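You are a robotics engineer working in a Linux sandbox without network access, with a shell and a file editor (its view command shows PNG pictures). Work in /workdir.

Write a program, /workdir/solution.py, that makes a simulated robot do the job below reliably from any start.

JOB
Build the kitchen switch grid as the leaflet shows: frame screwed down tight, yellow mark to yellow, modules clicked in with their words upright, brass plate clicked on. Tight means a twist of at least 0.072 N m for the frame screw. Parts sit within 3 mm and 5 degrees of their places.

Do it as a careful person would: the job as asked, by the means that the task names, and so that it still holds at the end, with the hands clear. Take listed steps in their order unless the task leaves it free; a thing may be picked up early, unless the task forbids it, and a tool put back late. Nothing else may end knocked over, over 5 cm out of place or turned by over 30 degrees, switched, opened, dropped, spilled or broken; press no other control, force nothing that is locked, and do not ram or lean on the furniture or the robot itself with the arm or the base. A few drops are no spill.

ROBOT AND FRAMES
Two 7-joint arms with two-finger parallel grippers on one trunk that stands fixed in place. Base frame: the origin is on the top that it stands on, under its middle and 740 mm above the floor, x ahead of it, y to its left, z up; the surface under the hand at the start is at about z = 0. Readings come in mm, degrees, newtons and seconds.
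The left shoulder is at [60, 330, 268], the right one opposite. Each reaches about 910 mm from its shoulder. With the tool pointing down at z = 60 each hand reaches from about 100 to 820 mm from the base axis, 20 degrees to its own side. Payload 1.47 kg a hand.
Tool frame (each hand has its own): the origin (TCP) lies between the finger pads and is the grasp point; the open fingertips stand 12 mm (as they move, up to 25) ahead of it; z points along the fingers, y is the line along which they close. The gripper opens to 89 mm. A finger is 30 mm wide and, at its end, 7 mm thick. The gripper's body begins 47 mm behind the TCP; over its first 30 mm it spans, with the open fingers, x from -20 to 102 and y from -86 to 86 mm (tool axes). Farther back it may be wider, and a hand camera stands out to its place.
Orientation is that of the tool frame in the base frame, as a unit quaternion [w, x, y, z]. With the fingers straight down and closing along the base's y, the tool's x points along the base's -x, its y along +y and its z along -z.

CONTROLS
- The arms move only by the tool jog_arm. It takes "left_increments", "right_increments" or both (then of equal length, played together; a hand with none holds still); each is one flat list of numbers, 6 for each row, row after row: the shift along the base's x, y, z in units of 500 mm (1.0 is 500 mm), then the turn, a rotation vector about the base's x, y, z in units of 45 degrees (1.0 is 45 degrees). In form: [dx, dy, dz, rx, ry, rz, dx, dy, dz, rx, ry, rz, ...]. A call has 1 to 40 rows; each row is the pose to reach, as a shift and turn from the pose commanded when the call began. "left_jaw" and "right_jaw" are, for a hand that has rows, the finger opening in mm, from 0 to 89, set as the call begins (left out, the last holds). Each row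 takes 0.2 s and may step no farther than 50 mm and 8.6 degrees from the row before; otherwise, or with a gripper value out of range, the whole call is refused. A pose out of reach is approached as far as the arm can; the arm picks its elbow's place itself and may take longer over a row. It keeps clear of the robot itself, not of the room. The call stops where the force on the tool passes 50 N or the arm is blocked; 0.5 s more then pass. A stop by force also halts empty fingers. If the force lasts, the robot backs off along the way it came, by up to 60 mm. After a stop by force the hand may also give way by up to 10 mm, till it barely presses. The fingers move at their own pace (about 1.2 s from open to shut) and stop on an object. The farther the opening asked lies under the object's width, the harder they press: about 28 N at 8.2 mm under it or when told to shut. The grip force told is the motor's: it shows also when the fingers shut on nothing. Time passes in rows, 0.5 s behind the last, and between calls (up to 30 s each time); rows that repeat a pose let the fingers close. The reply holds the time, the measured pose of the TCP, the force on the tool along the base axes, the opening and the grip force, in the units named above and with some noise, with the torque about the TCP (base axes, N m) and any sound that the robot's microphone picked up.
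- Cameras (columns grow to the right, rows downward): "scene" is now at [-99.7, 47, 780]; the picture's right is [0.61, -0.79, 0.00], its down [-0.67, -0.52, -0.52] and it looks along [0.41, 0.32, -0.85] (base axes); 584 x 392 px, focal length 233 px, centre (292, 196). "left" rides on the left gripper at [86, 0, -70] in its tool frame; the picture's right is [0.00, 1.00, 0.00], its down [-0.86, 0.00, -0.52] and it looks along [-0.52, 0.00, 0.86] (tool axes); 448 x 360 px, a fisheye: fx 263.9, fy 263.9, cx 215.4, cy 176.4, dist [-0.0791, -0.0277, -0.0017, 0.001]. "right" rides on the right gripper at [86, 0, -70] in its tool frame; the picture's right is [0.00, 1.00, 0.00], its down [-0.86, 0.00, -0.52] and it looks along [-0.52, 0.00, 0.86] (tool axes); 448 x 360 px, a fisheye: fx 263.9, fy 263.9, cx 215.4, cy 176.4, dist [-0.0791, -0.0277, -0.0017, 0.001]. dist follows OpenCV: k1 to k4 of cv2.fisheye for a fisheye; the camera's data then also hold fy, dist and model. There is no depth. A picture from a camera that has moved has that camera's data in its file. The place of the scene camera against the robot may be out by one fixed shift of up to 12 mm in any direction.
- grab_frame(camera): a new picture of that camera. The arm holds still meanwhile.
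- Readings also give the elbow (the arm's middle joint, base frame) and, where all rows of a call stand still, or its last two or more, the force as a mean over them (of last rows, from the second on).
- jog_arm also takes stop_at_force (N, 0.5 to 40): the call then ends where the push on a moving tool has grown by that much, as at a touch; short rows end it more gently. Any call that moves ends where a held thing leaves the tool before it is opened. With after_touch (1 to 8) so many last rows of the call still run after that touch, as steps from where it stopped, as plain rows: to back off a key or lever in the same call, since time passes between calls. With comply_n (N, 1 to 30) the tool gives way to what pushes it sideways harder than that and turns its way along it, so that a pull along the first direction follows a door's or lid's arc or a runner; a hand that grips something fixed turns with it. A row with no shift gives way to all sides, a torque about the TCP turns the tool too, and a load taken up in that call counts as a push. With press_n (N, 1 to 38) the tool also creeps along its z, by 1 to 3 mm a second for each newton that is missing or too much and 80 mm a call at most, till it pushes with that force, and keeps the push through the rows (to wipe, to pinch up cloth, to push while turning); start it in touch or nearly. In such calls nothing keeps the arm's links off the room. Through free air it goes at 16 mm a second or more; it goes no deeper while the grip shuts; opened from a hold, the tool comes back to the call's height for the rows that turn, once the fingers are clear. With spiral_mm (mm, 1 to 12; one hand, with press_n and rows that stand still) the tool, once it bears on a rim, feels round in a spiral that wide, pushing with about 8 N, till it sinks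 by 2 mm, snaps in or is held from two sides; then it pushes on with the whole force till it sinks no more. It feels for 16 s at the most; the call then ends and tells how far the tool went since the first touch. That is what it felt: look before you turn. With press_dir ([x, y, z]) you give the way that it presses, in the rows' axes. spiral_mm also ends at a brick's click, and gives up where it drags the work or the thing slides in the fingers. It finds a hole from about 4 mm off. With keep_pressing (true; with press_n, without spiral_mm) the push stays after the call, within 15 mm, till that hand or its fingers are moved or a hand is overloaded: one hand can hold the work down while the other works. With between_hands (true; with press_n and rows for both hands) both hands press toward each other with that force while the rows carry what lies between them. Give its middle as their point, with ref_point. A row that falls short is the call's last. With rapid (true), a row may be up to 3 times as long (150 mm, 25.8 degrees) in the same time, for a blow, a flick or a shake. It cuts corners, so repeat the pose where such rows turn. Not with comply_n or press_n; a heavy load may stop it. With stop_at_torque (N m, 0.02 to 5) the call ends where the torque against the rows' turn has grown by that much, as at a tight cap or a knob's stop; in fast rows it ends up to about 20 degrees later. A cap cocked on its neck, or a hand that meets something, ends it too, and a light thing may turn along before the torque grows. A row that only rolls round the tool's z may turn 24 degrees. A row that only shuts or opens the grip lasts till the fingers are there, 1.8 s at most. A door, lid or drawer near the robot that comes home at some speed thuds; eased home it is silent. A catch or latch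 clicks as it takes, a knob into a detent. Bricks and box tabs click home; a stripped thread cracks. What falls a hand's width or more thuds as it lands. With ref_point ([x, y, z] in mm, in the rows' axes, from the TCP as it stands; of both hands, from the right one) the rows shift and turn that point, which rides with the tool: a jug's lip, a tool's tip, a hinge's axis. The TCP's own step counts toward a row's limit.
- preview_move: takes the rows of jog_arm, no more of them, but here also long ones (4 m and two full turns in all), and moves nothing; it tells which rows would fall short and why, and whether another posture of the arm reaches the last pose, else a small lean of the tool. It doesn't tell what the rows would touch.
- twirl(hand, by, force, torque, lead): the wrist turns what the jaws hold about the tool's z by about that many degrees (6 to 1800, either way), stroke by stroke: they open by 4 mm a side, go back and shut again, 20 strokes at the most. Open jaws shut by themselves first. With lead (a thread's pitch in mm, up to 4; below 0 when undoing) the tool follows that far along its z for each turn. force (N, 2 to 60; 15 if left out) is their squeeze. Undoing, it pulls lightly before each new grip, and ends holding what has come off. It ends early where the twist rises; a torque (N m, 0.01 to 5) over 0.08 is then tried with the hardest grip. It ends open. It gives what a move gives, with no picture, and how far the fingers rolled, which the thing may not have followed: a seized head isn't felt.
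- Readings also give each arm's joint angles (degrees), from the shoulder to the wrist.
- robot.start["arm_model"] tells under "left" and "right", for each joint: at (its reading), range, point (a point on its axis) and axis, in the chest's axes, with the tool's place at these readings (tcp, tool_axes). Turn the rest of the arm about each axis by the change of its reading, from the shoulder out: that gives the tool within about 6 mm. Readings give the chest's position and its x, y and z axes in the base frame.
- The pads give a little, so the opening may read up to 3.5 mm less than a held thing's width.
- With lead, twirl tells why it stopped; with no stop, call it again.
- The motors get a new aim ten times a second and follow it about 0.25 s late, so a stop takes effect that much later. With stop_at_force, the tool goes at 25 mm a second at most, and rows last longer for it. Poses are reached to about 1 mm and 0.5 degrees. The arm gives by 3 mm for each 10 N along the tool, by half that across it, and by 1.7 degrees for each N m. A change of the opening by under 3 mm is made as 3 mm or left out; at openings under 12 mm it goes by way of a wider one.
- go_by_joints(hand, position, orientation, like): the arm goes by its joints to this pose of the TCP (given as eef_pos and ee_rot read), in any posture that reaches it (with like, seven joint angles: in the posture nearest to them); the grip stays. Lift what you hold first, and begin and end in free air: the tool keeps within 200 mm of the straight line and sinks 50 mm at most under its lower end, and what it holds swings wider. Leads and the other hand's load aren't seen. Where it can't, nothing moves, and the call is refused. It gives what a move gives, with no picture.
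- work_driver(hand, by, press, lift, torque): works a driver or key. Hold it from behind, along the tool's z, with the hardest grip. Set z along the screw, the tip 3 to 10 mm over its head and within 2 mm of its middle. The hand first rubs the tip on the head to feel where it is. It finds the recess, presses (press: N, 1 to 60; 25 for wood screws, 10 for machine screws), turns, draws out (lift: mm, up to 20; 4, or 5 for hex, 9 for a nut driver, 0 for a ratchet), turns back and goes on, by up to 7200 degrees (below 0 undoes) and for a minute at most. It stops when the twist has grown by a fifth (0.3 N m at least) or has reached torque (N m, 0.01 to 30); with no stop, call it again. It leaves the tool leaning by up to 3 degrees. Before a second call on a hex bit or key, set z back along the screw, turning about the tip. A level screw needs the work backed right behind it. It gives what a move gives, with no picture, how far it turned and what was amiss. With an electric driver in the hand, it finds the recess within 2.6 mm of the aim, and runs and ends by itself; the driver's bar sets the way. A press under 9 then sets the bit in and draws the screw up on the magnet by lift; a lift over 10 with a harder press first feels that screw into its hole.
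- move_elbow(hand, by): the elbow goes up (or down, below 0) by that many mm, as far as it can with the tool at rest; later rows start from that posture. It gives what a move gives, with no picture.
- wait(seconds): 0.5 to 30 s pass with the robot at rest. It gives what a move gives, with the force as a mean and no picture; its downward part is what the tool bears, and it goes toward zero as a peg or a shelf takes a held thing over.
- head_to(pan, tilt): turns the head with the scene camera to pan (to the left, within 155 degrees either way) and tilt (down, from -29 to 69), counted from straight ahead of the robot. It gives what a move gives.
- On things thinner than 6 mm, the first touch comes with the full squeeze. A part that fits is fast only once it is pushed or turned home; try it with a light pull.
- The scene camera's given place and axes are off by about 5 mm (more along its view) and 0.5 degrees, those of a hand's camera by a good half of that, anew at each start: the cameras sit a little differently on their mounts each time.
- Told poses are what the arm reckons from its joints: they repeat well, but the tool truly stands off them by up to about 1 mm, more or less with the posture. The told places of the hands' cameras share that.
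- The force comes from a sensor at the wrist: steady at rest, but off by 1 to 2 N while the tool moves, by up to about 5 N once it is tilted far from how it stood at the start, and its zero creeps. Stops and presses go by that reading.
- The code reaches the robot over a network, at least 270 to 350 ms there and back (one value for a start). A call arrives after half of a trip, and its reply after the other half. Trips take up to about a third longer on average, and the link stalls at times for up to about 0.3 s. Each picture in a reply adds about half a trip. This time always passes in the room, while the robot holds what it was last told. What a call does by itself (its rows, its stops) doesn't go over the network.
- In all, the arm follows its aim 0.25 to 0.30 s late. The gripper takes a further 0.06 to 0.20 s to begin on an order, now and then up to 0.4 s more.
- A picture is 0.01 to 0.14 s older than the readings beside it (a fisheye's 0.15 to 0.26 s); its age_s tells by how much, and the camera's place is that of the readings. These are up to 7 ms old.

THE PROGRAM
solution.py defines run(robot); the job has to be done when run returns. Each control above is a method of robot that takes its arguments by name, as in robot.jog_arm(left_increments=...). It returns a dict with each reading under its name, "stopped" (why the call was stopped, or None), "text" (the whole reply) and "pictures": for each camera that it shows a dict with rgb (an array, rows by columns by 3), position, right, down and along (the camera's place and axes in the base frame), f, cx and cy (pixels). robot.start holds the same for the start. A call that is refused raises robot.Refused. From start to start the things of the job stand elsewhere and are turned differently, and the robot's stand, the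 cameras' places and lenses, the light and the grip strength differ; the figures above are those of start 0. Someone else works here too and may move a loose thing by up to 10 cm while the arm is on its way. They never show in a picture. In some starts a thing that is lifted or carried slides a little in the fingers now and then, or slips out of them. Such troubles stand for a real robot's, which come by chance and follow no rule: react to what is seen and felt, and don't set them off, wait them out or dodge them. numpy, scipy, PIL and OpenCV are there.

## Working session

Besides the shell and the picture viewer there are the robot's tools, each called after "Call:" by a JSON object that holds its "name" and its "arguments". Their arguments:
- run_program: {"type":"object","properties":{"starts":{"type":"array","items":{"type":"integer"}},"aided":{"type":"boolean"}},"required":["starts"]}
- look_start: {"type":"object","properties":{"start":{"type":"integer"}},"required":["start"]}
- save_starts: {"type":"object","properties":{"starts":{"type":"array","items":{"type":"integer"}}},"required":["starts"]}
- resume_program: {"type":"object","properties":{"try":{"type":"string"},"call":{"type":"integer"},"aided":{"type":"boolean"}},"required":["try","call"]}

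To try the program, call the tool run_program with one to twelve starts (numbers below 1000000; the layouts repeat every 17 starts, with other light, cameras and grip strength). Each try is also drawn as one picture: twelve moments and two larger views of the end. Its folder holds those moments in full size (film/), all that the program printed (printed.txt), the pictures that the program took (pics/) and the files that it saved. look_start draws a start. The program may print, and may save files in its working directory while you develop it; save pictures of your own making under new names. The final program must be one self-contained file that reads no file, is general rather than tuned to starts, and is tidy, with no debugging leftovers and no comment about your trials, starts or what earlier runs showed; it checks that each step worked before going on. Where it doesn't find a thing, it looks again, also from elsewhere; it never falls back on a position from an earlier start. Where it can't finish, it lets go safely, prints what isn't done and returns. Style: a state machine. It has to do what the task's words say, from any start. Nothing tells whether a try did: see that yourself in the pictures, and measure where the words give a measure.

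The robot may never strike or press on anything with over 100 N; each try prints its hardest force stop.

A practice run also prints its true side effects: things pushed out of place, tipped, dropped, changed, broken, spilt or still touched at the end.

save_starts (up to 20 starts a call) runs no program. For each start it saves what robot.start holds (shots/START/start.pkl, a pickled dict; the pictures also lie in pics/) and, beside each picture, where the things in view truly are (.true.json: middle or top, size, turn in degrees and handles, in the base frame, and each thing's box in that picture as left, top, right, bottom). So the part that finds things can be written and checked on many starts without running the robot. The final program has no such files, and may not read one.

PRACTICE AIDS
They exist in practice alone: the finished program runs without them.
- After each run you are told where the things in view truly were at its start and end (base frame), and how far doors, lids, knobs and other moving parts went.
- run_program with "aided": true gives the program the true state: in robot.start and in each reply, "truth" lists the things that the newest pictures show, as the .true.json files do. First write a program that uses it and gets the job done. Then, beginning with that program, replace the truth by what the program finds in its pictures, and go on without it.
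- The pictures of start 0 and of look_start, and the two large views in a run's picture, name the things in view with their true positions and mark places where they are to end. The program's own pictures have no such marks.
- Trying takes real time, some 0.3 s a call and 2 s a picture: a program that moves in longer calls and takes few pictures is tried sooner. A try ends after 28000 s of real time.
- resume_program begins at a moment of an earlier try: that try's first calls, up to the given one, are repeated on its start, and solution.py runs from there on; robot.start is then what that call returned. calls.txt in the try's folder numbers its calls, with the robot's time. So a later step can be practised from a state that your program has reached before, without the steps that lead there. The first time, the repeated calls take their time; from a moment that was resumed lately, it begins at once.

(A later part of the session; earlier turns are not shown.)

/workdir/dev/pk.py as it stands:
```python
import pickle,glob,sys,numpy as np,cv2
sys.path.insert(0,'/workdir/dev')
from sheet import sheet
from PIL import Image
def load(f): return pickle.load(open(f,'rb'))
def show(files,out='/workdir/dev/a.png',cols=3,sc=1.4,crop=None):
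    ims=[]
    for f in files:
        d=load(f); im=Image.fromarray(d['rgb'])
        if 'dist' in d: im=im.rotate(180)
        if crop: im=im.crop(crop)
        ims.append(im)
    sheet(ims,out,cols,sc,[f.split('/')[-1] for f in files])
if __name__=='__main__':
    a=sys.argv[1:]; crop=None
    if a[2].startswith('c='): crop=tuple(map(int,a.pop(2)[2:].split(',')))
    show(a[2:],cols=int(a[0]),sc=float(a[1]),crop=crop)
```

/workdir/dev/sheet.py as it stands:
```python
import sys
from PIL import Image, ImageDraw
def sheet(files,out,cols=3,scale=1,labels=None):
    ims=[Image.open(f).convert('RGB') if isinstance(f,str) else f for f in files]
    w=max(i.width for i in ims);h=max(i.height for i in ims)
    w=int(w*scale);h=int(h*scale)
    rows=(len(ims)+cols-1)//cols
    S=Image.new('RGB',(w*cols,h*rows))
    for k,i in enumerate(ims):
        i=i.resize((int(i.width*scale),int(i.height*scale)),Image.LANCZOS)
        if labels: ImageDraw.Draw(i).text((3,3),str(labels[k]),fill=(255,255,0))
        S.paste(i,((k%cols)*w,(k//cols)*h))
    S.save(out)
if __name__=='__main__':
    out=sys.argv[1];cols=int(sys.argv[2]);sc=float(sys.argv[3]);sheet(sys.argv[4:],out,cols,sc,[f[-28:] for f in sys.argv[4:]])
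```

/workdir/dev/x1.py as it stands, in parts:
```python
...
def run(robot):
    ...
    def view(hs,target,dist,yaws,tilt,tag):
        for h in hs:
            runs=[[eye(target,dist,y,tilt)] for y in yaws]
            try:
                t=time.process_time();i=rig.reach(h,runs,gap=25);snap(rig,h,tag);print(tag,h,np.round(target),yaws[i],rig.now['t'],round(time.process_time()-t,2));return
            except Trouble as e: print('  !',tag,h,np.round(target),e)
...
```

```bash
cd /workdir && ls -la --time-style=full-iso runs/024_start0 runs/024_start8 | head -70; cd dev; python3 pk.py 4 1 ../runs/024_start0/0{01,02,03,04,05,06,07,08,09,10,11,12,13,16,18,20}*.pkl
```

```text
runs/024_start0:
total 11268
drwxr-xr-x  4 agent agent    4096 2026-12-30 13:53:29.547501612 +0000 .
drwxr-xr-x 26 agent agent    4096 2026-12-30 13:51:54.171497589 +0000 ..
-rw-r--r--  1 agent agent  487579 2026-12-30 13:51:57.450213180 +0000 001_survey.pkl
-rw-r--r--  1 agent agent  487453 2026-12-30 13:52:00.839497871 +0000 002_survey.pkl
-rw-r--r--  1 agent agent  487453 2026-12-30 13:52:05.904411297 +0000 003_survey.pkl
-rw-r--r--  1 agent agent  487453 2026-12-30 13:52:13.556005650 +0000 004_survey.pkl
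-rw-r--r--  1 agent agent  487453 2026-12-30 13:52:16.848316965 +0000 005_survey.pkl
-rw-r--r--  1 agent agent  487328 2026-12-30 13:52:19.733134268 +0000 006_survey.pkl
-rw-r--r--  1 agent agent  487328 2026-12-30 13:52:23.500560003 +0000 007_survey.pkl
-rw-r--r--  1 agent agent  487328 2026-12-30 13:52:26.352434963 +0000 008_survey.pkl
-rw-r--r--  1 agent agent  487454 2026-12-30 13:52:32.101393215 +0000 009_survey.pkl
-rw-r--r--  1 agent agent  487454 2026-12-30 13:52:35.287260053 +0000 010_survey.pkl
-rw-r--r--  1 agent agent  487454 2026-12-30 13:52:37.994709660 +0000 011_survey.pkl
-rw-r--r--  1 agent agent  487279 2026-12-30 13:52:41.996480352 +0000 012_box.pkl
-rw-r--r--  1 agent agent  487454 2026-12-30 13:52:45.911557073 +0000 013_box.pkl
-rw-r--r--  1 agent agent  487329 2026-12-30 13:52:52.362161226 +0000 014_box.pkl
-rw-r--r--  1 agent agent  487454 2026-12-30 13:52:55.434063924 +0000 015_box.pkl
-rw-r--r--  1 agent agent  487278 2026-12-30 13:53:05.350260496 +0000 016_box.pkl
-rw-r--r--  1 agent agent  487278 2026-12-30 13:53:08.704808036 +0000 017_box.pkl
-rw-r--r--  1 agent agent  487453 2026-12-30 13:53:15.352893181 +0000 018_box.pkl
-rw-r--r--  1 agent agent  487453 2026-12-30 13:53:18.141570015 +0000 019_box.pkl
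-rw-r--r--  1 agent agent  689997 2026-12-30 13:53:22.160444830 +0000 020_scene.pkl
-rw-r--r--  1 agent agent     952 1970-01-01 00:00:00.000000000 +0000 calls.txt
drwxr-xr-x  2 agent agent    4096 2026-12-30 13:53:29.531501612 +0000 film
-rw-r--r--  1 agent agent 1483413 1970-01-01 00:00:00.000000000 +0000 film.png
drwxr-xr-x  2 agent agent    4096 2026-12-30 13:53:22.151132373 +0000 pics
-rw-r--r--  1 agent agent    1015 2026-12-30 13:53:18.141570015 +0000 printed.txt
-rw-r--r--  1 agent agent   22475 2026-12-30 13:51:54.177424229 +0000 solution.py

runs/024_start8:
total 11268
drwxr-xr-x  4 agent agent    4096 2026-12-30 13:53:35.487501863 +0000 .
drwxr-xr-x 26 agent agent    4096 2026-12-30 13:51:54.171497589 +0000 ..
-rw-r--r--  1 agent agent  487580 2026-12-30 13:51:57.448279299 +0000 001_survey.pkl
-rw-r--r--  1 agent agent  487029 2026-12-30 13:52:06.022009871 +0000 002_survey.pkl
-rw-r--r--  1 agent agent  487279 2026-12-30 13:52:10.832578132 +0000 003_survey.pkl
-rw-r--r--  1 agent agent  487279 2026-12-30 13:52:14.948403386 +0000 004_survey.pkl
-rw-r--r--  1 agent agent  487279 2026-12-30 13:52:21.143731127 +0000 005_survey.pkl
-rw-r--r--  1 agent agent  487454 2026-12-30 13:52:24.641617719 +0000 006_survey.pkl
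-rw-r--r--  1 agent agent  487329 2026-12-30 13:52:32.128311214 +0000 007_survey.pkl
-rw-r--r--  1 agent agent  487328 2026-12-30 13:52:35.368589762 +0000 008_survey.pkl
-rw-r--r--  1 agent agent  487328 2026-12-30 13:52:37.834389105 +0000 009_survey.pkl
-rw-r--r--  1 agent agent  487204 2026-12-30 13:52:42.775840760 +0000 010_survey.pkl
-rw-r--r--  1 agent agent  487204 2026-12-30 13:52:45.554096517 +0000 011_survey.pkl
-rw-r--r--  1 agent agent  487454 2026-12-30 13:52:48.650673422 +0000 012_box.pkl
-rw-r--r--  1 agent agent  487454 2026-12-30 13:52:52.021489783 +0000 013_box.pkl
-rw-r--r--  1 agent agent  487454 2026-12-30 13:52:59.155356285 +0000 014_box.pkl
-rw-r--r--  1 agent agent  487279 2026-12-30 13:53:02.292307869 +0000 015_box.pkl
-rw-r--r--  1 agent agent  487278 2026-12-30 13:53:11.340165621 +0000 016_box.pkl
-rw-r--r--  1 agent agent  487453 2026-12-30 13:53:14.545269133 +0000 017_box.pkl
-rw-r--r--  1 agent agent  487453 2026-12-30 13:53:20.999501252 +0000 018_box.pkl
-rw-r--r--  1 agent agent  487453 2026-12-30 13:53:23.752207268 +0000 019_box.pkl
-rw-r--r--  1 agent agent  689747 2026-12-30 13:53:28.382426860 +0000 020_scene.pkl
-rw-r--r--  1 agent agent     977 1970-01-01 00:00:00.000000000 +0000 calls.txt
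drwxr-xr-x  2 agent agent    4096 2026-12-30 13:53:35.459501862 +0000 film
-rw-r--r--  1 agent agent 1500811 1970-01-01 00:00:00.000000000 +0000 film.png
drwxr-xr-x  2 agent agent    4096 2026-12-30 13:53:28.374078914 +0000 pics
-rw-r--r--  1 agent agent    1046 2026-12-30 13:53:23.752207268 +0000 printed.txt
-rw-r--r--  1 agent agent   22475 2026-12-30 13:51:51.191026663 +0000 solution.py
```

View /workdir/dev/a.png

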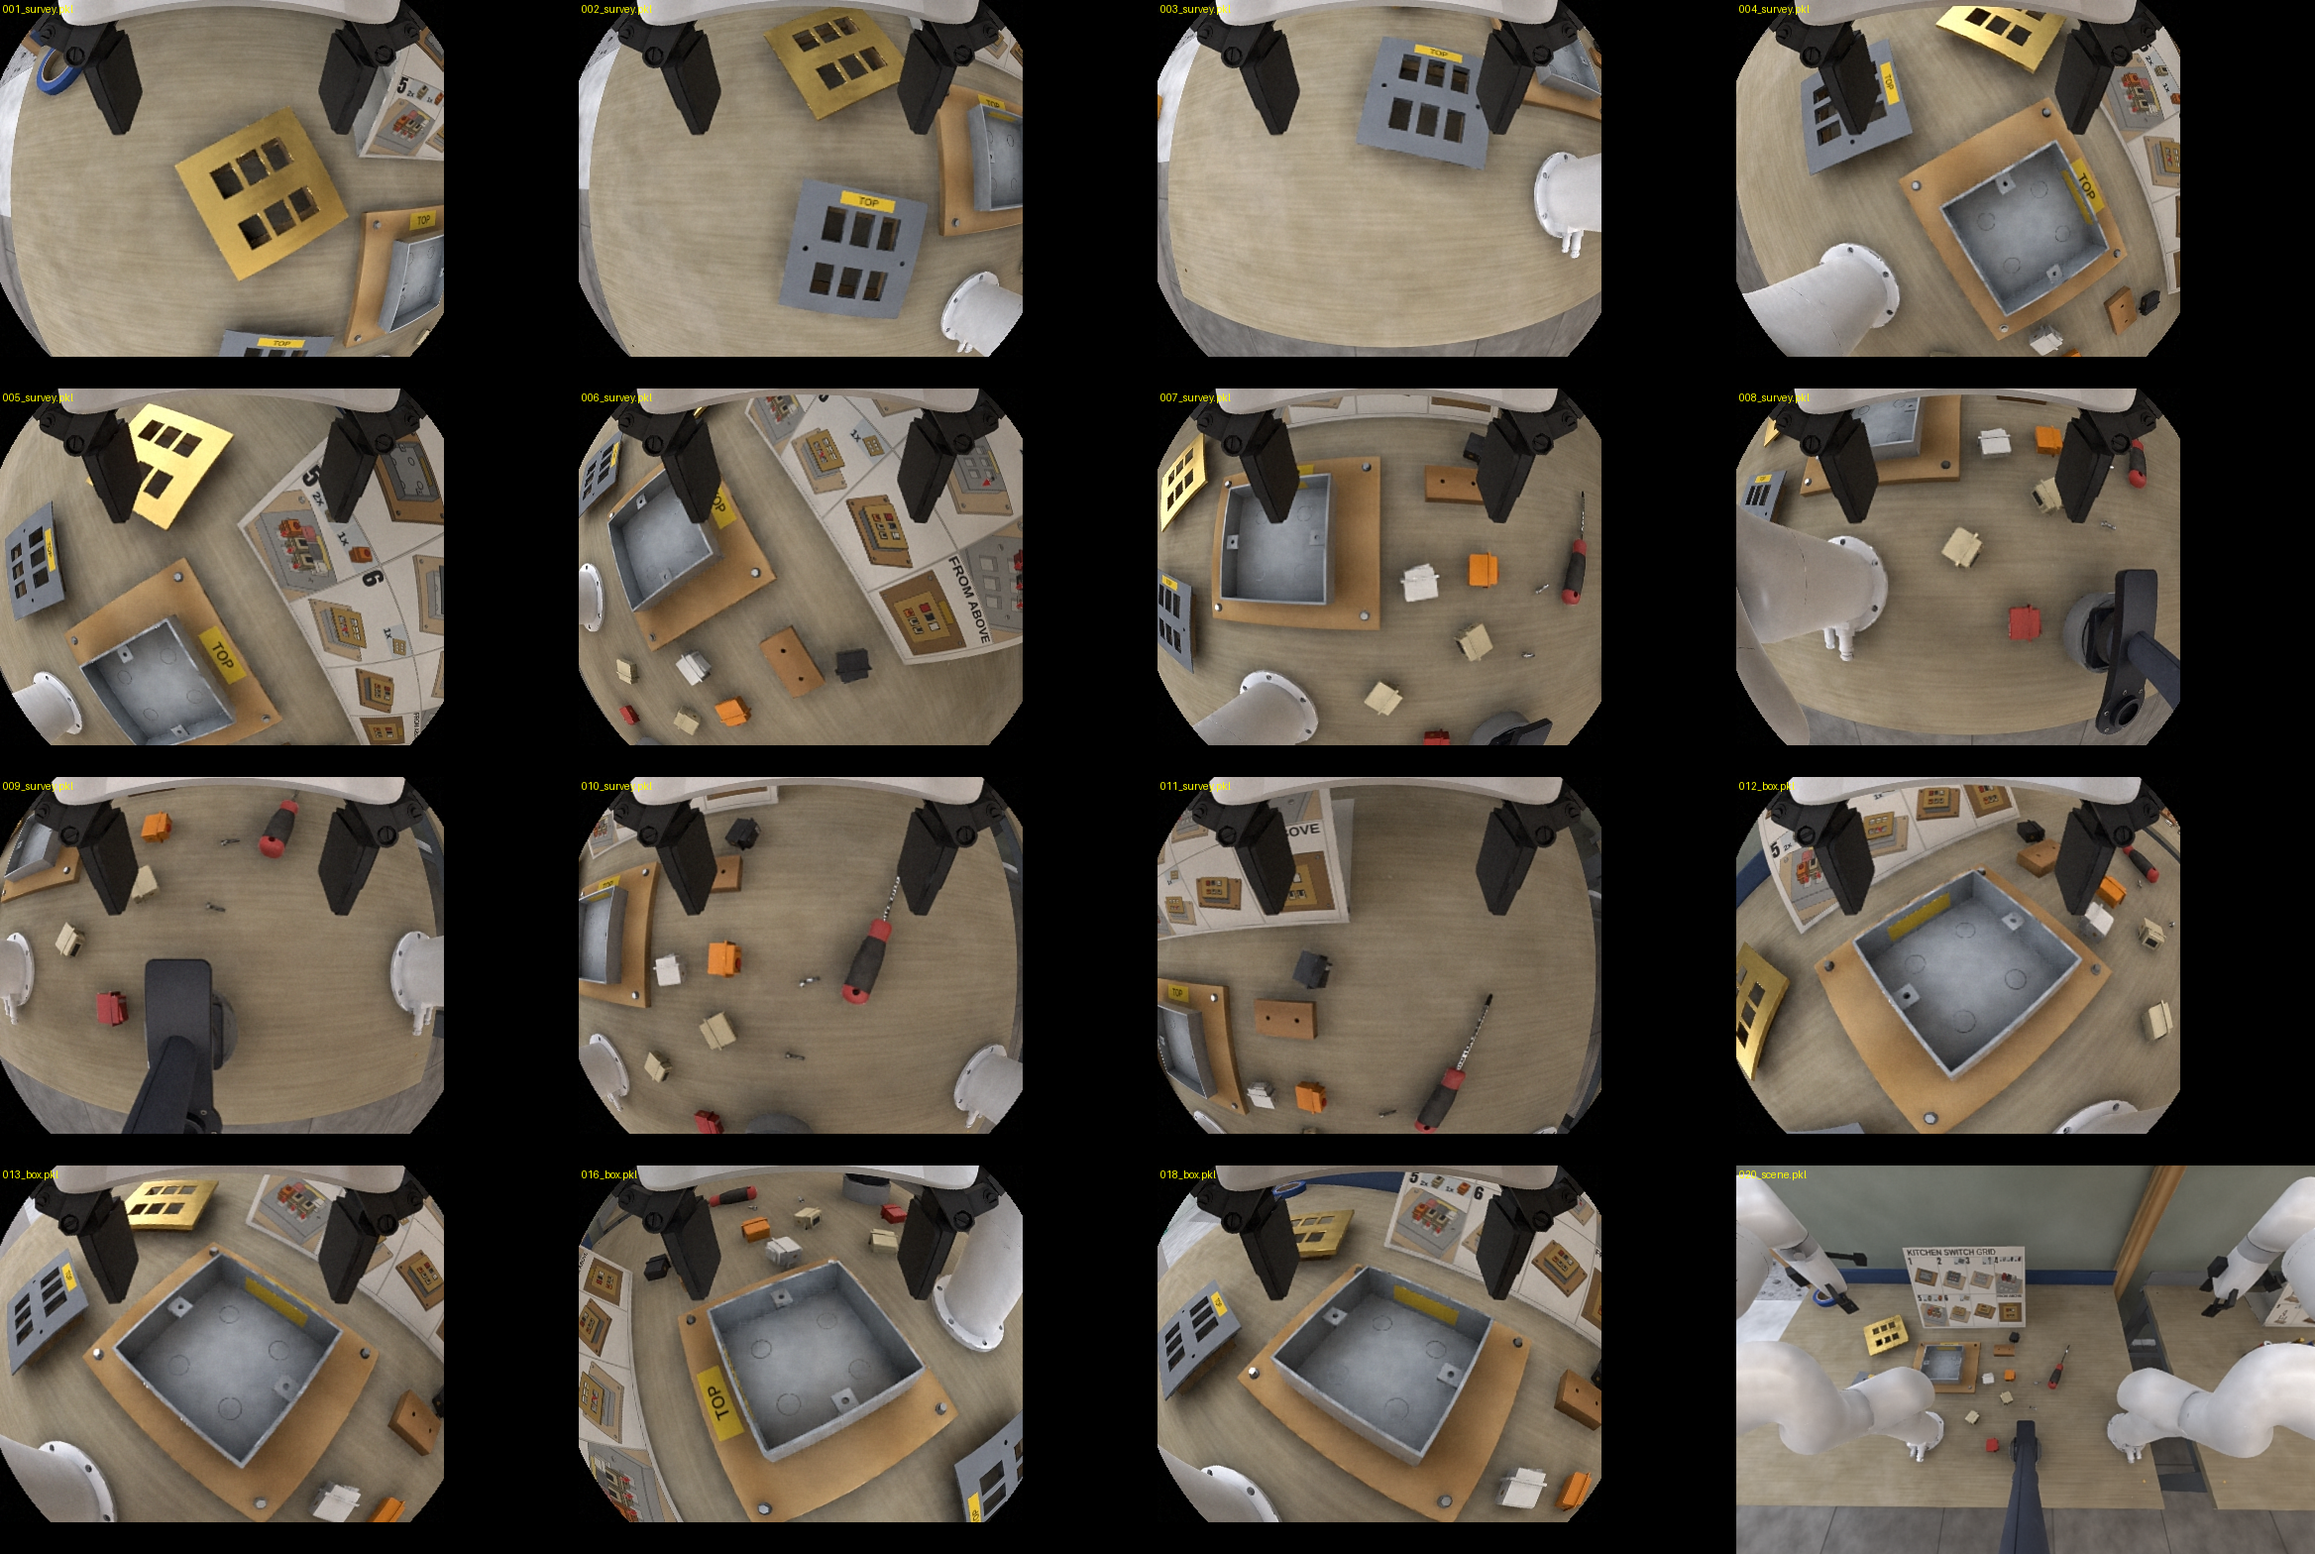

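```bash
cd /workdir && sed -i "s/;print(tag,h,np.round(target),yaws\[i\],rig.now\['t'\],round(time.process_time()-t,2));return/;return/" dev/x1.py && cat src/s*.py dev/x1.py > solution.py
```

```text
(no output)
```

Call:
{"name": "run_program", "arguments": {"starts": [1,2,3,4,5,6,7,9,10,11,12,13], "aided": true}}

```text
start 1: the program ran to its end; ended at 77 s after 41 calls; force stops 0; side effects: none; picture: runs/025_start1/film.png
truly, at the start (base frame, mm): grid frame middle [241.0, 287.0, 28.0], turned -120.0 degrees; frame screw middle [501.0, 34.0, 3.0], turned -77.0 degrees; frame screw middle [517.0, -137.0, 3.0], turned 74.0 degrees; oven switch middle [350.0, -153.0, 13.0], turned 166.0 degrees; hob switch middle [193.0, -143.0, 13.0], turned 61.0 degrees; fridge switch middle [274.0, -203.0, 13.0], turned 59.0 degrees; neon indicator middle [124.0, -232.0, 13.0], turned -4.0 degrees; fuse module middle [146.0, 70.0, 12.0], turned 107.0 degrees; fuse module middle [163.0, 138.0, 12.0], turned -167.0 degrees; brass cover plate middle [505.0, 286.0, 27.0], turned -80.0 degrees; batten rest middle [505.0, 286.0, 11.0], turned -80.0 degrees; screw block middle [415.0, -165.0, 10.0], turned -90.0 degrees; batten rest middle [241.0, 287.0, 11.0], turned -120.0 degrees; leaflet middle [655.0, -104.0, 133.0], turned -91.0 degrees; cross screwdriver middle [266.0, -390.0, 15.0], turned 17.0 degrees
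truly, at the end (base frame, mm): grid frame middle [241.0, 287.0, 28.0], turned -120.0 degrees; frame screw middle [501.0, 34.0, 3.0], turned -77.0 degrees; frame screw middle [517.0, -137.0, 3.0], turned 74.0 degrees; oven switch middle [350.0, -153.0, 13.0], turned 166.0 degrees; hob switch middle [193.0, -143.0, 13.0], turned 61.0 degrees; fridge switch middle [274.0, -203.0, 13.0], turned 59.0 degrees; neon indicator middle [124.0, -232.0, 13.0], turned -4.0 degrees; fuse module middle [146.0, 70.0, 12.0], turned 107.0 degrees; fuse module middle [163.0, 138.0, 12.0], turned -167.0 degrees; brass cover plate middle [505.0, 286.0, 27.0], turned -80.0 degrees; cross screwdriver middle [266.0, -390.0, 15.0], turned 17.0 degrees; batten rest middle [241.0, 287.0, 11.0], turned -120.0 degrees; batten rest middle [505.0, 286.0, 11.0], turned -80.0 degrees; screw block middle [415.0, -165.0, 10.0], turned -90.0 degrees; masking tape middle [690.0, 630.0, 13.0], turned -90.0 degrees
  ! survey left [130. 340.   0.] out of reach of the left arm
  ! survey right [130. 340.   0.] out of reach of the right arm
  ! survey right [ 130. -290.    0.] out of reach of the right arm
  ! survey left [ 130. -290.    0.] out of reach of the left arm

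start 2: the program ran to its end; ended at 81 s after 41 calls; force stops 0; side effects: none; picture: runs/025_start2/film.png
truly, at the start (base frame, mm): grid frame middle [300.0, 282.0, 28.0], turned -114.0 degrees; frame screw middle [303.0, -154.0, 3.0], turned 179.0 degrees; frame screw middle [389.0, 153.0, 3.0], turned -94.0 degrees; oven switch middle [213.0, -13.0, 13.0], turned -20.0 degrees; hob switch middle [498.0, -16.0, 13.0], turned 71.0 degrees; fridge switch middle [346.0, -225.0, 13.0], turned 94.0 degrees; neon indicator middle [218.0, -300.0, 13.0], turned -73.0 degrees; fuse module middle [198.0, -93.0, 12.0], turned 7.0 degrees; fuse module middle [479.0, -83.0, 12.0], turned -50.0 degrees; brass cover plate middle [527.0, 239.0, 27.0], turned -80.0 degrees; screw block middle [415.0, -215.0, 10.0], turned -90.0 degrees; batten rest middle [300.0, 282.0, 11.0], turned -114.0 degrees; leaflet middle [647.0, -139.0, 133.0], turned -92.0 degrees; batten rest middle [527.0, 239.0, 11.0], turned -80.0 degrees; cross screwdriver middle [345.0, -422.0, 15.0], turned -35.0 degrees
truly, at the end (base frame, mm): grid frame middle [300.0, 282.0, 28.0], turned -114.0 degrees; frame screw middle [303.0, -154.0, 3.0], turned 179.0 degrees; frame screw middle [389.0, 153.0, 3.0], turned -94.0 degrees; oven switch middle [213.0, -13.0, 13.0], turned -20.0 degrees; hob switch middle [498.0, -16.0, 13.0], turned 71.0 degrees; fridge switch middle [346.0, -225.0, 13.0], turned 94.0 degrees; neon indicator middle [218.0, -300.0, 13.0], turned -73.0 degrees; fuse module middle [198.0, -93.0, 12.0], turned 7.0 degrees; fuse module middle [479.0, -83.0, 12.0], turned -50.0 degrees; brass cover plate middle [527.0, 239.0, 27.0], turned -80.0 degrees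; cross screwdriver middle [345.0, -422.0, 15.0], turned -35.0 degrees; batten rest middle [300.0, 282.0, 11.0], turned -114.0 degrees; screw block middle [415.0, -215.0, 10.0], turned -90.0 degrees; batten rest middle [527.0, 239.0, 11.0], turned -80.0 degrees; masking tape middle [690.0, 580.0, 13.0], turned -90.0 degrees
  ! survey left [130. 290.   0.] out of reach of the left arm
  ! survey right [130. 290.   0.] out of reach of the right arm
  ! survey right [ 130. -340.    0.] out of reach of the right arm
  ! survey left [ 130. -340.    0.] out of reach of the left arm

start 3: the program ran to its end; ended at 89 s after 45 calls; force stops 0; side effects: none; picture: runs/025_start3/film.png
truly, at the start (base frame, mm): grid frame middle [295.0, 185.0, 28.0], turned -117.0 degrees; frame screw middle [352.0, -349.0, 3.0], turned -22.0 degrees; oven switch middle [119.0, -220.0, 13.0], turned -55.0 degrees; hob switch middle [140.0, -140.0, 13.0], turned -61.0 degrees; fridge switch middle [256.0, -220.0, 13.0], turned -121.0 degrees; neon indicator middle [434.0, -395.0, 13.0], turned -4.0 degrees; fuse module middle [189.0, -230.0, 12.0], turned 169.0 degrees; fuse module middle [476.0, 44.0, 12.0], turned 19.0 degrees; brass cover plate middle [542.0, 188.0, 27.0], turned -73.0 degrees; screw block middle [415.0, -265.0, 10.0], turned -90.0 degrees; cross screwdriver middle [209.0, -463.0, 15.0], turned -30.0 degrees; batten rest middle [295.0, 185.0, 11.0], turned -117.0 degrees; leaflet middle [661.0, -199.0, 133.0], turned -89.0 degrees; batten rest middle [542.0, 188.0, 11.0], turned -73.0 degrees
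truly, at the end (base frame, mm): grid frame middle [295.0, 185.0, 28.0], turned -117.0 degrees; frame screw middle [352.0, -349.0, 3.0], turned -22.0 degrees; frame screw middle [470.0, -345.0, 3.0], turned -160.0 degrees; oven switch middle [119.0, -220.0, 13.0], turned -55.0 degrees; hob switch middle [140.0, -140.0, 13.0], turned -61.0 degrees; fridge switch middle [256.0, -220.0, 13.0], turned -121.0 degrees; neon indicator middle [434.0, -395.0, 13.0], turned -4.0 degrees; fuse module middle [189.0, -230.0, 12.0], turned 169.0 degrees; fuse module middle [476.0, 44.0, 12.0], turned 19.0 degrees; brass cover plate middle [542.0, 188.0, 27.0], turned -73.0 degrees; cross screwdriver middle [209.0, -463.0, 15.0], turned -30.0 degrees; screw block middle [415.0, -265.0, 10.0], turned -90.0 degrees; masking tape middle [690.0, 530.0, 13.0], turned -90.0 degrees; batten rest middle [295.0, 185.0, 11.0], turned -117.0 degrees

start 4: the program ran to its end; ended at 96 s after 45 calls; force stops 0; side effects: none; picture: runs/025_start4/film.png
truly, at the start (base frame, mm): grid frame middle [189.0, 181.0, 28.0], turned -119.0 degrees; frame screw middle [217.0, -218.0, 3.0], turned 123.0 degrees; frame screw middle [478.0, -253.0, 3.0], turned -82.0 degrees; oven switch middle [205.0, -380.0, 13.0], turned -44.0 degrees; hob switch middle [211.0, -295.0, 13.0], turned 102.0 degrees; fridge switch middle [321.0, -303.0, 13.0], turned 70.0 degrees; neon indicator middle [480.0, -137.0, 13.0], turned -56.0 degrees; fuse module middle [344.0, -232.0, 12.0], turned 89.0 degrees; fuse module middle [213.0, -21.0, 12.0], turned 137.0 degrees; brass cover plate middle [489.0, 228.0, 27.0], turned -79.0 degrees; leaflet middle [625.0, -170.0, 133.0], turned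 -92.0 degrees; batten rest middle [489.0, 228.0, 11.0], turned -79.0 degrees; screw block middle [415.0, -265.0, 10.0], turned -90.0 degrees; cross screwdriver middle [383.0, -470.0, 15.0], turned -29.0 degrees; batten rest middle [189.0, 181.0, 11.0], turned -119.0 degrees
truly, at the end (base frame, mm): grid frame middle [189.0, 181.0, 28.0], turned -119.0 degrees; frame screw middle [217.0, -218.0, 3.0], turned 123.0 degrees; frame screw middle [478.0, -253.0, 3.0], turned -82.0 degrees; oven switch middle [205.0, -380.0, 13.0], turned -44.0 degrees; hob switch middle [211.0, -295.0, 13.0], turned 102.0 degrees; fridge switch middle [321.0, -303.0, 13.0], turned 70.0 degrees; neon indicator middle [480.0, -137.0, 13.0], turned -56.0 degrees; fuse module middle [344.0, -232.0, 12.0], turned 89.0 degrees; fuse module middle [213.0, -21.0, 12.0], turned 137.0 degrees; brass cover plate middle [489.0, 228.0, 27.0], turned -79.0 degrees; cross screwdriver middle [383.0, -470.0, 15.0], turned -29.0 degrees; screw block middle [415.0, -265.0, 10.0], turned -90.0 degrees; batten rest middle [489.0, 228.0, 11.0], turned -79.0 degrees; masking tape middle [690.0, 530.0, 13.0], turned -90.0 degrees

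start 5: the program ran to its end; ended at 77 s after 41 calls; force stops 0; side effects: none; picture: runs/025_start5/film.png
truly, at the start (base frame, mm): grid frame middle [253.0, 316.0, 28.0], turned -113.0 degrees; frame screw middle [349.0, -263.0, 3.0], turned -51.0 degrees; oven switch middle [493.0, -20.0, 13.0], turned -158.0 degrees; hob switch middle [132.0, 109.0, 13.0], turned 146.0 degrees; fridge switch middle [279.0, -246.0, 13.0], turned 176.0 degrees; neon indicator middle [103.0, -35.0, 13.0], turned -170.0 degrees; fuse module middle [170.0, -18.0, 12.0], turned -80.0 degrees; fuse module middle [497.0, -173.0, 12.0], turned -17.0 degrees; brass cover plate middle [460.0, 328.0, 27.0], turned -87.0 degrees; screw block middle [415.0, -165.0, 10.0], turned -90.0 degrees; batten rest middle [460.0, 328.0, 11.0], turned -87.0 degrees; batten rest middle [253.0, 316.0, 11.0], turned -113.0 degrees; cross screwdriver middle [370.0, -345.0, 15.0], turned -13.0 degrees; leaflet middle [648.0, -137.0, 133.0], turned -88.0 degrees
truly, at the end (base frame, mm): grid frame middle [253.0, 316.0, 28.0], turned -113.0 degrees; frame screw middle [439.0, -92.0, 3.0], turned -55.0 degrees; frame screw middle [349.0, -263.0, 3.0], turned -51.0 degrees; oven switch middle [493.0, -20.0, 13.0], turned -158.0 degrees; hob switch middle [132.0, 109.0, 13.0], turned 146.0 degrees; fridge switch middle [279.0, -246.0, 13.0], turned 176.0 degrees; neon indicator middle [103.0, -35.0, 13.0], turned -170.0 degrees; fuse module middle [170.0, -18.0, 12.0], turned -80.0 degrees; fuse module middle [497.0, -173.0, 12.0], turned -17.0 degrees; brass cover plate middle [460.0, 328.0, 27.0], turned -87.0 degrees; cross screwdriver middle [370.0, -345.0, 15.0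], turned -13.0 degrees; batten rest middle [460.0, 328.0, 11.0], turned -87.0 degrees; batten rest middle [253.0, 316.0, 11.0], turned -113.0 degrees; screw block middle [415.0, -165.0, 10.0], turned -90.0 degrees; masking tape middle [690.0, 630.0, 13.0], turned -90.0 degrees
  ! survey left [130. 340.   0.] out of reach of the left arm
  ! survey right [130. 340.   0.] out of reach of the right arm
  ! survey right [ 130. -290.    0.] out of reach of the right arm
  ! survey left [ 130. -290.    0.] out of reach of the left arm

start 6: the program ran to its end; ended at 78 s after 41 calls; force stops 0; side effects: none; picture: runs/025_start6/film.png
truly, at the start (base frame, mm): grid frame middle [227.0, 267.0, 28.0], turned -115.0 degrees; frame screw middle [270.0, -315.0, 3.0], turned -144.0 degrees; frame screw middle [130.0, -243.0, 3.0], turned 84.0 degrees; oven switch middle [222.0, -82.0, 13.0], turned -85.0 degrees; hob switch middle [156.0, -148.0, 13.0], turned 134.0 degrees; fridge switch middle [168.0, 41.0, 13.0], turned 27.0 degrees; neon indicator middle [337.0, -149.0, 13.0], turned -94.0 degrees; fuse module middle [397.0, -246.0, 12.0], turned 163.0 degrees; fuse module middle [491.0, 29.0, 12.0], turned -157.0 degrees; brass cover plate middle [475.0, 320.0, 27.0], turned -68.0 degrees; screw block middle [415.0, -165.0, 10.0], turned -90.0 degrees; batten rest middle [475.0, 320.0, 11.0], turned -68.0 degrees; cross screwdriver middle [335.0, -373.0, 15.0], turned 9.0 degrees; leaflet middle [638.0, -50.0, 133.0], turned -90.0 degrees; batten rest middle [227.0, 267.0, 11.0], turned -115.0 degrees
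truly, at the end (base frame, mm): grid frame middle [227.0, 267.0, 28.0], turned -115.0 degrees; frame screw middle [130.0, -243.0, 3.0], turned 84.0 degrees; oven switch middle [222.0, -82.0, 13.0], turned -85.0 degrees; hob switch middle [156.0, -148.0, 13.0], turned 134.0 degrees; fridge switch middle [168.0, 41.0, 13.0], turned 27.0 degrees; neon indicator middle [337.0, -149.0, 13.0], turned -94.0 degrees; fuse module middle [397.0, -246.0, 12.0], turned 163.0 degrees; fuse module middle [491.0, 29.0, 12.0], turned -157.0 degrees; brass cover plate middle [475.0, 320.0, 27.0], turned -68.0 degrees; cross screwdriver middle [335.0, -373.0, 15.0], turned 9.0 degrees; batten rest middle [475.0, 320.0, 11.0], turned -68.0 degrees; batten rest middle [227.0, 267.0, 11.0], turned -115.0 degrees; screw block middle [415.0, -165.0, 10.0], turned -90.0 degrees; masking tape middle [690.0, 630.0, 13.0], turned -90.0 degrees
  ! survey left [130. 340.   0.] out of reach of the left arm
  ! survey right [130. 340.   0.] out of reach of the right arm
  ! survey right [ 130. -290.    0.] out of reach of the right arm
  ! survey left [ 130. -290.    0.] out of reach of the left arm

start 7: the program ran to its end; ended at 92 s after 45 calls; force stops 0; side effects: none; picture: runs/025_start7/film.png
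truly, at the start (base frame, mm): grid frame middle [226.0, 159.0, 28.0], turned -66.0 degrees; frame screw middle [492.0, -103.0, 3.0], turned -78.0 degrees; frame screw middle [162.0, -33.0, 3.0], turned -165.0 degrees; oven switch middle [486.0, -268.0, 13.0], turned -26.0 degrees; hob switch middle [334.0, -221.0, 13.0], turned -50.0 degrees; fridge switch middle [121.0, -123.0, 13.0], turned -2.0 degrees; neon indicator middle [180.0, -452.0, 13.0], turned -150.0 degrees; fuse module middle [234.0, -328.0, 12.0], turned -19.0 degrees; fuse module middle [485.0, -189.0, 12.0], turned -158.0 degrees; brass cover plate middle [481.0, 226.0, 27.0], turned -118.0 degrees; leaflet middle [628.0, -141.0, 133.0], turned -90.0 degrees; batten rest middle [481.0, 226.0, 11.0], turned -118.0 degrees; cross screwdriver middle [429.0, -447.0, 15.0], turned -30.0 degrees; screw block middle [415.0, -265.0, 10.0], turned -90.0 degrees; batten rest middle [226.0, 159.0, 11.0], turned -66.0 degrees
truly, at the end (base frame, mm): grid frame middle [226.0, 159.0, 28.0], turned -66.0 degrees; frame screw middle [492.0, -103.0, 3.0], turned -78.0 degrees; frame screw middle [162.0, -33.0, 3.0], turned -165.0 degrees; oven switch middle [486.0, -268.0, 13.0], turned -26.0 degrees; hob switch middle [334.0, -221.0, 13.0], turned -50.0 degrees; fridge switch middle [121.0, -123.0, 13.0], turned -2.0 degrees; neon indicator middle [180.0, -452.0, 13.0], turned -150.0 degrees; fuse module middle [234.0, -328.0, 12.0], turned -19.0 degrees; fuse module middle [485.0, -189.0, 12.0], turned -158.0 degrees; brass cover plate middle [481.0, 226.0, 27.0], turned -118.0 degrees; cross screwdriver middle [429.0, -447.0, 15.0], turned -30.0 degrees; screw block middle [415.0, -265.0, 10.0],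 turned -90.0 degrees; batten rest middle [481.0, 226.0, 11.0], turned -118.0 degrees; masking tape middle [690.0, 530.0, 13.0], turned -90.0 degrees

start 9: the program ran to its end; ended at 80 s after 41 calls; force stops 0; side effects: none; picture: runs/025_start9/film.png
truly, at the start (base frame, mm): grid frame middle [273.0, 315.0, 28.0], turned -72.0 degrees; frame screw middle [67.0, -46.0, 3.0], turned 122.0 degrees; frame screw middle [358.0, -257.0, 3.0], turned -179.0 degrees; oven switch middle [193.0, -315.0, 13.0], turned 101.0 degrees; hob switch middle [146.0, 17.0, 13.0], turned 177.0 degrees; fridge switch middle [68.0, -208.0, 13.0], turned -66.0 degrees; neon indicator middle [233.0, -206.0, 13.0], turned -165.0 degrees; fuse module middle [208.0, 141.0, 12.0], turned -72.0 degrees; fuse module middle [308.0, -194.0, 12.0], turned -109.0 degrees; brass cover plate middle [542.0, 247.0, 27.0], turned -90.0 degrees; cross screwdriver middle [354.0, -363.0, 15.0], turned -6.0 degrees; screw block middle [415.0, -165.0, 10.0], turned -90.0 degrees; leaflet middle [581.0, -66.0, 133.0], turned -87.0 degrees; batten rest middle [542.0, 247.0, 11.0], turned -90.0 degrees; batten rest middle [273.0, 315.0, 11.0], turned -72.0 degrees
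truly, at the end (base frame, mm): grid frame middle [273.0, 315.0, 28.0], turned -72.0 degrees; frame screw middle [67.0, -46.0, 3.0], turned 122.0 degrees; frame screw middle [358.0, -257.0, 3.0], turned -179.0 degrees; oven switch middle [193.0, -315.0, 13.0], turned 101.0 degrees; hob switch middle [146.0, 17.0, 13.0], turned 177.0 degrees; fridge switch middle [68.0, -208.0, 13.0], turned -66.0 degrees; neon indicator middle [233.0, -206.0, 13.0], turned -165.0 degrees; fuse module middle [208.0, 141.0, 12.0], turned -72.0 degrees; fuse module middle [308.0, -194.0, 12.0], turned -109.0 degrees; brass cover plate middle [542.0, 247.0, 27.0], turned -90.0 degrees; cross screwdriver middle [354.0, -363.0, 15.0], turned -6.0 degrees; batten rest middle [273.0, 315.0, 11.0], turned -72.0 degrees; batten rest middle [542.0, 247.0, 11.0], turned -90.0 degrees; screw block middle [415.0, -165.0, 10.0], turned -90.0 degrees; masking tape middle [690.0, 630.0, 13.0], turned -90.0 degrees
  ! survey left [130. 340.   0.] out of reach of the left arm
  ! survey right [130. 340.   0.] out of reach of the right arm
  ! survey right [ 130. -290.    0.] out of reach of the right arm
  ! survey left [ 130. -290.    0.] out of reach of the left arm

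start 10: the program ran to its end; ended at 101 s after 45 calls; force stops 0; side effects: none; picture: runs/025_start10/film.png
truly, at the start (base frame, mm): grid frame middle [164.0, 72.0, 28.0], turned -103.0 degrees; frame screw middle [333.0, -461.0, 3.0], turned 114.0 degrees; frame screw middle [135.0, -175.0, 3.0], turned -14.0 degrees; oven switch middle [478.0, -404.0, 13.0], turned 161.0 degrees; hob switch middle [350.0, -318.0, 13.0], turned 104.0 degrees; fridge switch middle [227.0, -334.0, 13.0], turned -85.0 degrees; neon indicator middle [295.0, -406.0, 13.0], turned -105.0 degrees; fuse module middle [185.0, -110.0, 12.0], turned 38.0 degrees; fuse module middle [185.0, -258.0, 12.0], turned 123.0 degrees; brass cover plate middle [515.0, 85.0, 27.0], turned -101.0 degrees; cross screwdriver middle [276.0, -584.0, 15.0], turned -5.0 degrees; screw block middle [415.0, -365.0, 10.0], turned -90.0 degrees; batten rest middle [164.0, 72.0, 11.0], turned -103.0 degrees; batten rest middle [515.0, 85.0, 11.0], turned -101.0 degrees
truly, at the end (base frame, mm): grid frame middle [164.0, 72.0, 28.0], turned -103.0 degrees; frame screw middle [333.0, -461.0, 3.0], turned 114.0 degrees; frame screw middle [135.0, -175.0, 3.0], turned -14.0 degrees; oven switch middle [478.0, -404.0, 13.0], turned 161.0 degrees; hob switch middle [350.0, -318.0, 13.0], turned 104.0 degrees; fridge switch middle [227.0, -334.0, 13.0], turned -85.0 degrees; neon indicator middle [295.0, -406.0, 13.0], turned -105.0 degrees; fuse module middle [185.0, -110.0, 12.0], turned 38.0 degrees; fuse module middle [185.0, -258.0, 12.0], turned 123.0 degrees; brass cover plate middle [515.0, 85.0, 27.0], turned -101.0 degrees; cross screwdriver middle [276.0, -584.0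, 15.0], turned -5.0 degrees; screw block middle [415.0, -365.0, 10.0], turned -90.0 degrees; leaflet middle [638.0, -235.0, 133.0], turned -96.0 degrees; masking tape middle [690.0, 430.0, 13.0], turned -90.0 degrees

start 11: the program ran to its end; ended at 81 s after 41 calls; force stops 0; side effects: none; picture: runs/025_start11/film.png
truly, at the start (base frame, mm): grid frame middle [296.0, 322.0, 28.0], turned -121.0 degrees; frame screw middle [312.0, -180.0, 3.0], turned -112.0 degrees; oven switch middle [495.0, -152.0, 13.0], turned -174.0 degrees; hob switch middle [146.0, -69.0, 13.0], turned 67.0 degrees; fridge switch middle [116.0, -199.0, 13.0], turned -166.0 degrees; neon indicator middle [258.0, -111.0, 13.0], turned -10.0 degrees; fuse module middle [475.0, -58.0, 12.0], turned 116.0 degrees; fuse module middle [241.0, -228.0, 12.0], turned -131.0 degrees; brass cover plate middle [555.0, 276.0, 27.0], turned -100.0 degrees; cross screwdriver middle [372.0, -377.0, 15.0], turned -23.0 degrees; screw block middle [415.0, -165.0, 10.0], turned -90.0 degrees; leaflet middle [660.0, -59.0, 133.0], turned -91.0 degrees; batten rest middle [555.0, 276.0, 11.0], turned -100.0 degrees; batten rest middle [296.0, 322.0, 11.0], turned -121.0 degrees
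truly, at the end (base frame, mm): grid frame middle [296.0, 322.0, 28.0], turned -121.0 degrees; frame screw middle [496.0, 11.0, 3.0], turned -67.0 degrees; frame screw middle [312.0, -180.0, 3.0], turned -112.0 degrees; oven switch middle [495.0, -152.0, 13.0], turned -174.0 degrees; hob switch middle [146.0, -69.0, 13.0], turned 67.0 degrees; fridge switch middle [116.0, -199.0, 13.0], turned -166.0 degrees; neon indicator middle [258.0, -111.0, 13.0], turned -10.0 degrees; fuse module middle [475.0, -58.0, 12.0], turned 116.0 degrees; fuse module middle [241.0, -228.0, 12.0], turned -131.0 degrees; brass cover plate middle [555.0, 276.0, 27.0], turned -100.0 degrees; cross screwdriver middle [372.0, -377.0, 15.0], turned -23.0 degrees; batten rest middle [296.0, 322.0, 11.0], turned -121.0 degrees; batten rest middle [555.0, 276.0, 11.0], turned -100.0 degrees; screw block middle [415.0, -165.0, 10.0], turned -90.0 degrees; masking tape middle [690.0, 630.0, 13.0], turned -90.0 degrees
  ! survey left [130. 340.   0.] out of reach of the left arm
  ! survey right [130. 340.   0.] out of reach of the right arm
  ! survey right [ 130. -290.    0.] out of reach of the right arm
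  ! survey left [ 130. -290.    0.] out of reach of the left arm

start 12: the program ran to its end; ended at 90 s after 45 calls; force stops 0; side effects: none; picture: runs/025_start12/film.png
truly, at the start (base frame, mm): grid frame middle [252.0, 213.0, 28.0], turned -110.0 degrees; oven switch middle [397.0, -199.0, 13.0], turned -54.0 degrees; hob switch middle [215.0, -17.0, 13.0], turned 54.0 degrees; fridge switch middle [141.0, -67.0, 13.0], turned 71.0 degrees; neon indicator middle [231.0, -211.0, 13.0], turned 65.0 degrees; fuse module middle [196.0, -435.0, 12.0], turned -12.0 degrees; fuse module middle [486.0, 3.0, 12.0], turned -4.0 degrees; brass cover plate middle [491.0, 187.0, 27.0], turned -75.0 degrees; batten rest middle [252.0, 213.0, 11.0], turned -110.0 degrees; leaflet middle [642.0, -143.0, 133.0], turned -91.0 degrees; batten rest middle [491.0, 187.0, 11.0], turned -75.0 degrees; screw block middle [415.0, -265.0, 10.0], turned -90.0 degrees; cross screwdriver middle [364.0, -433.0, 15.0], turned -16.0 degrees
truly, at the end (base frame, mm): grid frame middle [252.0, 213.0, 28.0], turned -110.0 degrees; frame screw middle [512.0, -79.0, 3.0], turned -42.0 degrees; frame screw middle [513.0, -141.0, 3.0], turned -2.0 degrees; oven switch middle [397.0, -199.0, 13.0], turned -54.0 degrees; hob switch middle [215.0, -17.0, 13.0], turned 54.0 degrees; fridge switch middle [141.0, -67.0, 13.0], turned 71.0 degrees; neon indicator middle [231.0, -211.0, 13.0], turned 65.0 degrees; fuse module middle [196.0, -435.0, 12.0], turned -12.0 degrees; fuse module middle [486.0, 3.0, 12.0], turned -4.0 degrees; brass cover plate middle [491.0, 187.0, 27.0], turned -75.0 degrees; cross screwdriver middle [364.0, -433.0, 15.0], turned -16.0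 degrees; screw block middle [415.0, -265.0, 10.0], turned -90.0 degrees; batten rest middle [252.0, 213.0, 11.0], turned -110.0 degrees; masking tape middle [690.0, 530.0, 13.0], turned -90.0 degrees; batten rest middle [491.0, 187.0, 11.0], turned -75.0 degrees

start 13: the program ran to its end; ended at 89 s after 45 calls; force stops 0; side effects: none; picture: runs/025_start13/film.png
truly, at the start (base frame, mm): grid frame middle [255.0, 188.0, 28.0], turned -58.0 degrees; frame screw middle [180.0, -137.0, 3.0], turned -117.0 degrees; oven switch middle [502.0, -292.0, 13.0], turned -147.0 degrees; hob switch middle [481.0, -132.0, 13.0], turned -132.0 degrees; fridge switch middle [248.0, -303.0, 13.0], turned 124.0 degrees; neon indicator middle [321.0, -318.0, 13.0], turned -8.0 degrees; fuse module middle [308.0, -195.0, 12.0], turned 107.0 degrees; fuse module middle [68.0, -175.0, 12.0], turned -79.0 degrees; brass cover plate middle [536.0, 106.0, 27.0], turned -91.0 degrees; cross screwdriver middle [313.0, -475.0, 15.0], turned 7.0 degrees; screw block middle [415.0, -265.0, 10.0], turned -90.0 degrees; batten rest middle [255.0, 188.0, 11.0], turned -58.0 degrees; batten rest middle [536.0, 106.0, 11.0], turned -91.0 degrees; leaflet middle [660.0, -199.0, 133.0], turned -92.0 degrees
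truly, at the end (base frame, mm): grid frame middle [255.0, 188.0, 28.0], turned -58.0 degrees; frame screw middle [180.0, -137.0, 3.0], turned -117.0 degrees; frame screw middle [464.0, -221.0, 3.0], turned 7.0 degrees; oven switch middle [502.0, -292.0, 13.0], turned -147.0 degrees; hob switch middle [481.0, -132.0, 13.0], turned -132.0 degrees; fridge switch middle [248.0, -303.0, 13.0], turned 124.0 degrees; neon indicator middle [321.0, -318.0, 13.0], turned -8.0 degrees; fuse module middle [308.0, -195.0, 12.0], turned 107.0 degrees; fuse module middle [68.0, -175.0, 12.0], turned -79.0 degrees; brass cover plate middle [536.0, 106.0, 27.0], turned -91.0 degrees; cross screwdriver middle [313.0, -475.0, 15.0], turned 7.0 degrees; screw block middle [415.0, -265.0, 10.0], turned -90.0 degrees; masking tape middle [690.0, 530.0, 13.0], turned -90.0 degrees; batten rest middle [255.0, 188.0, 11.0], turned -58.0 degrees
```

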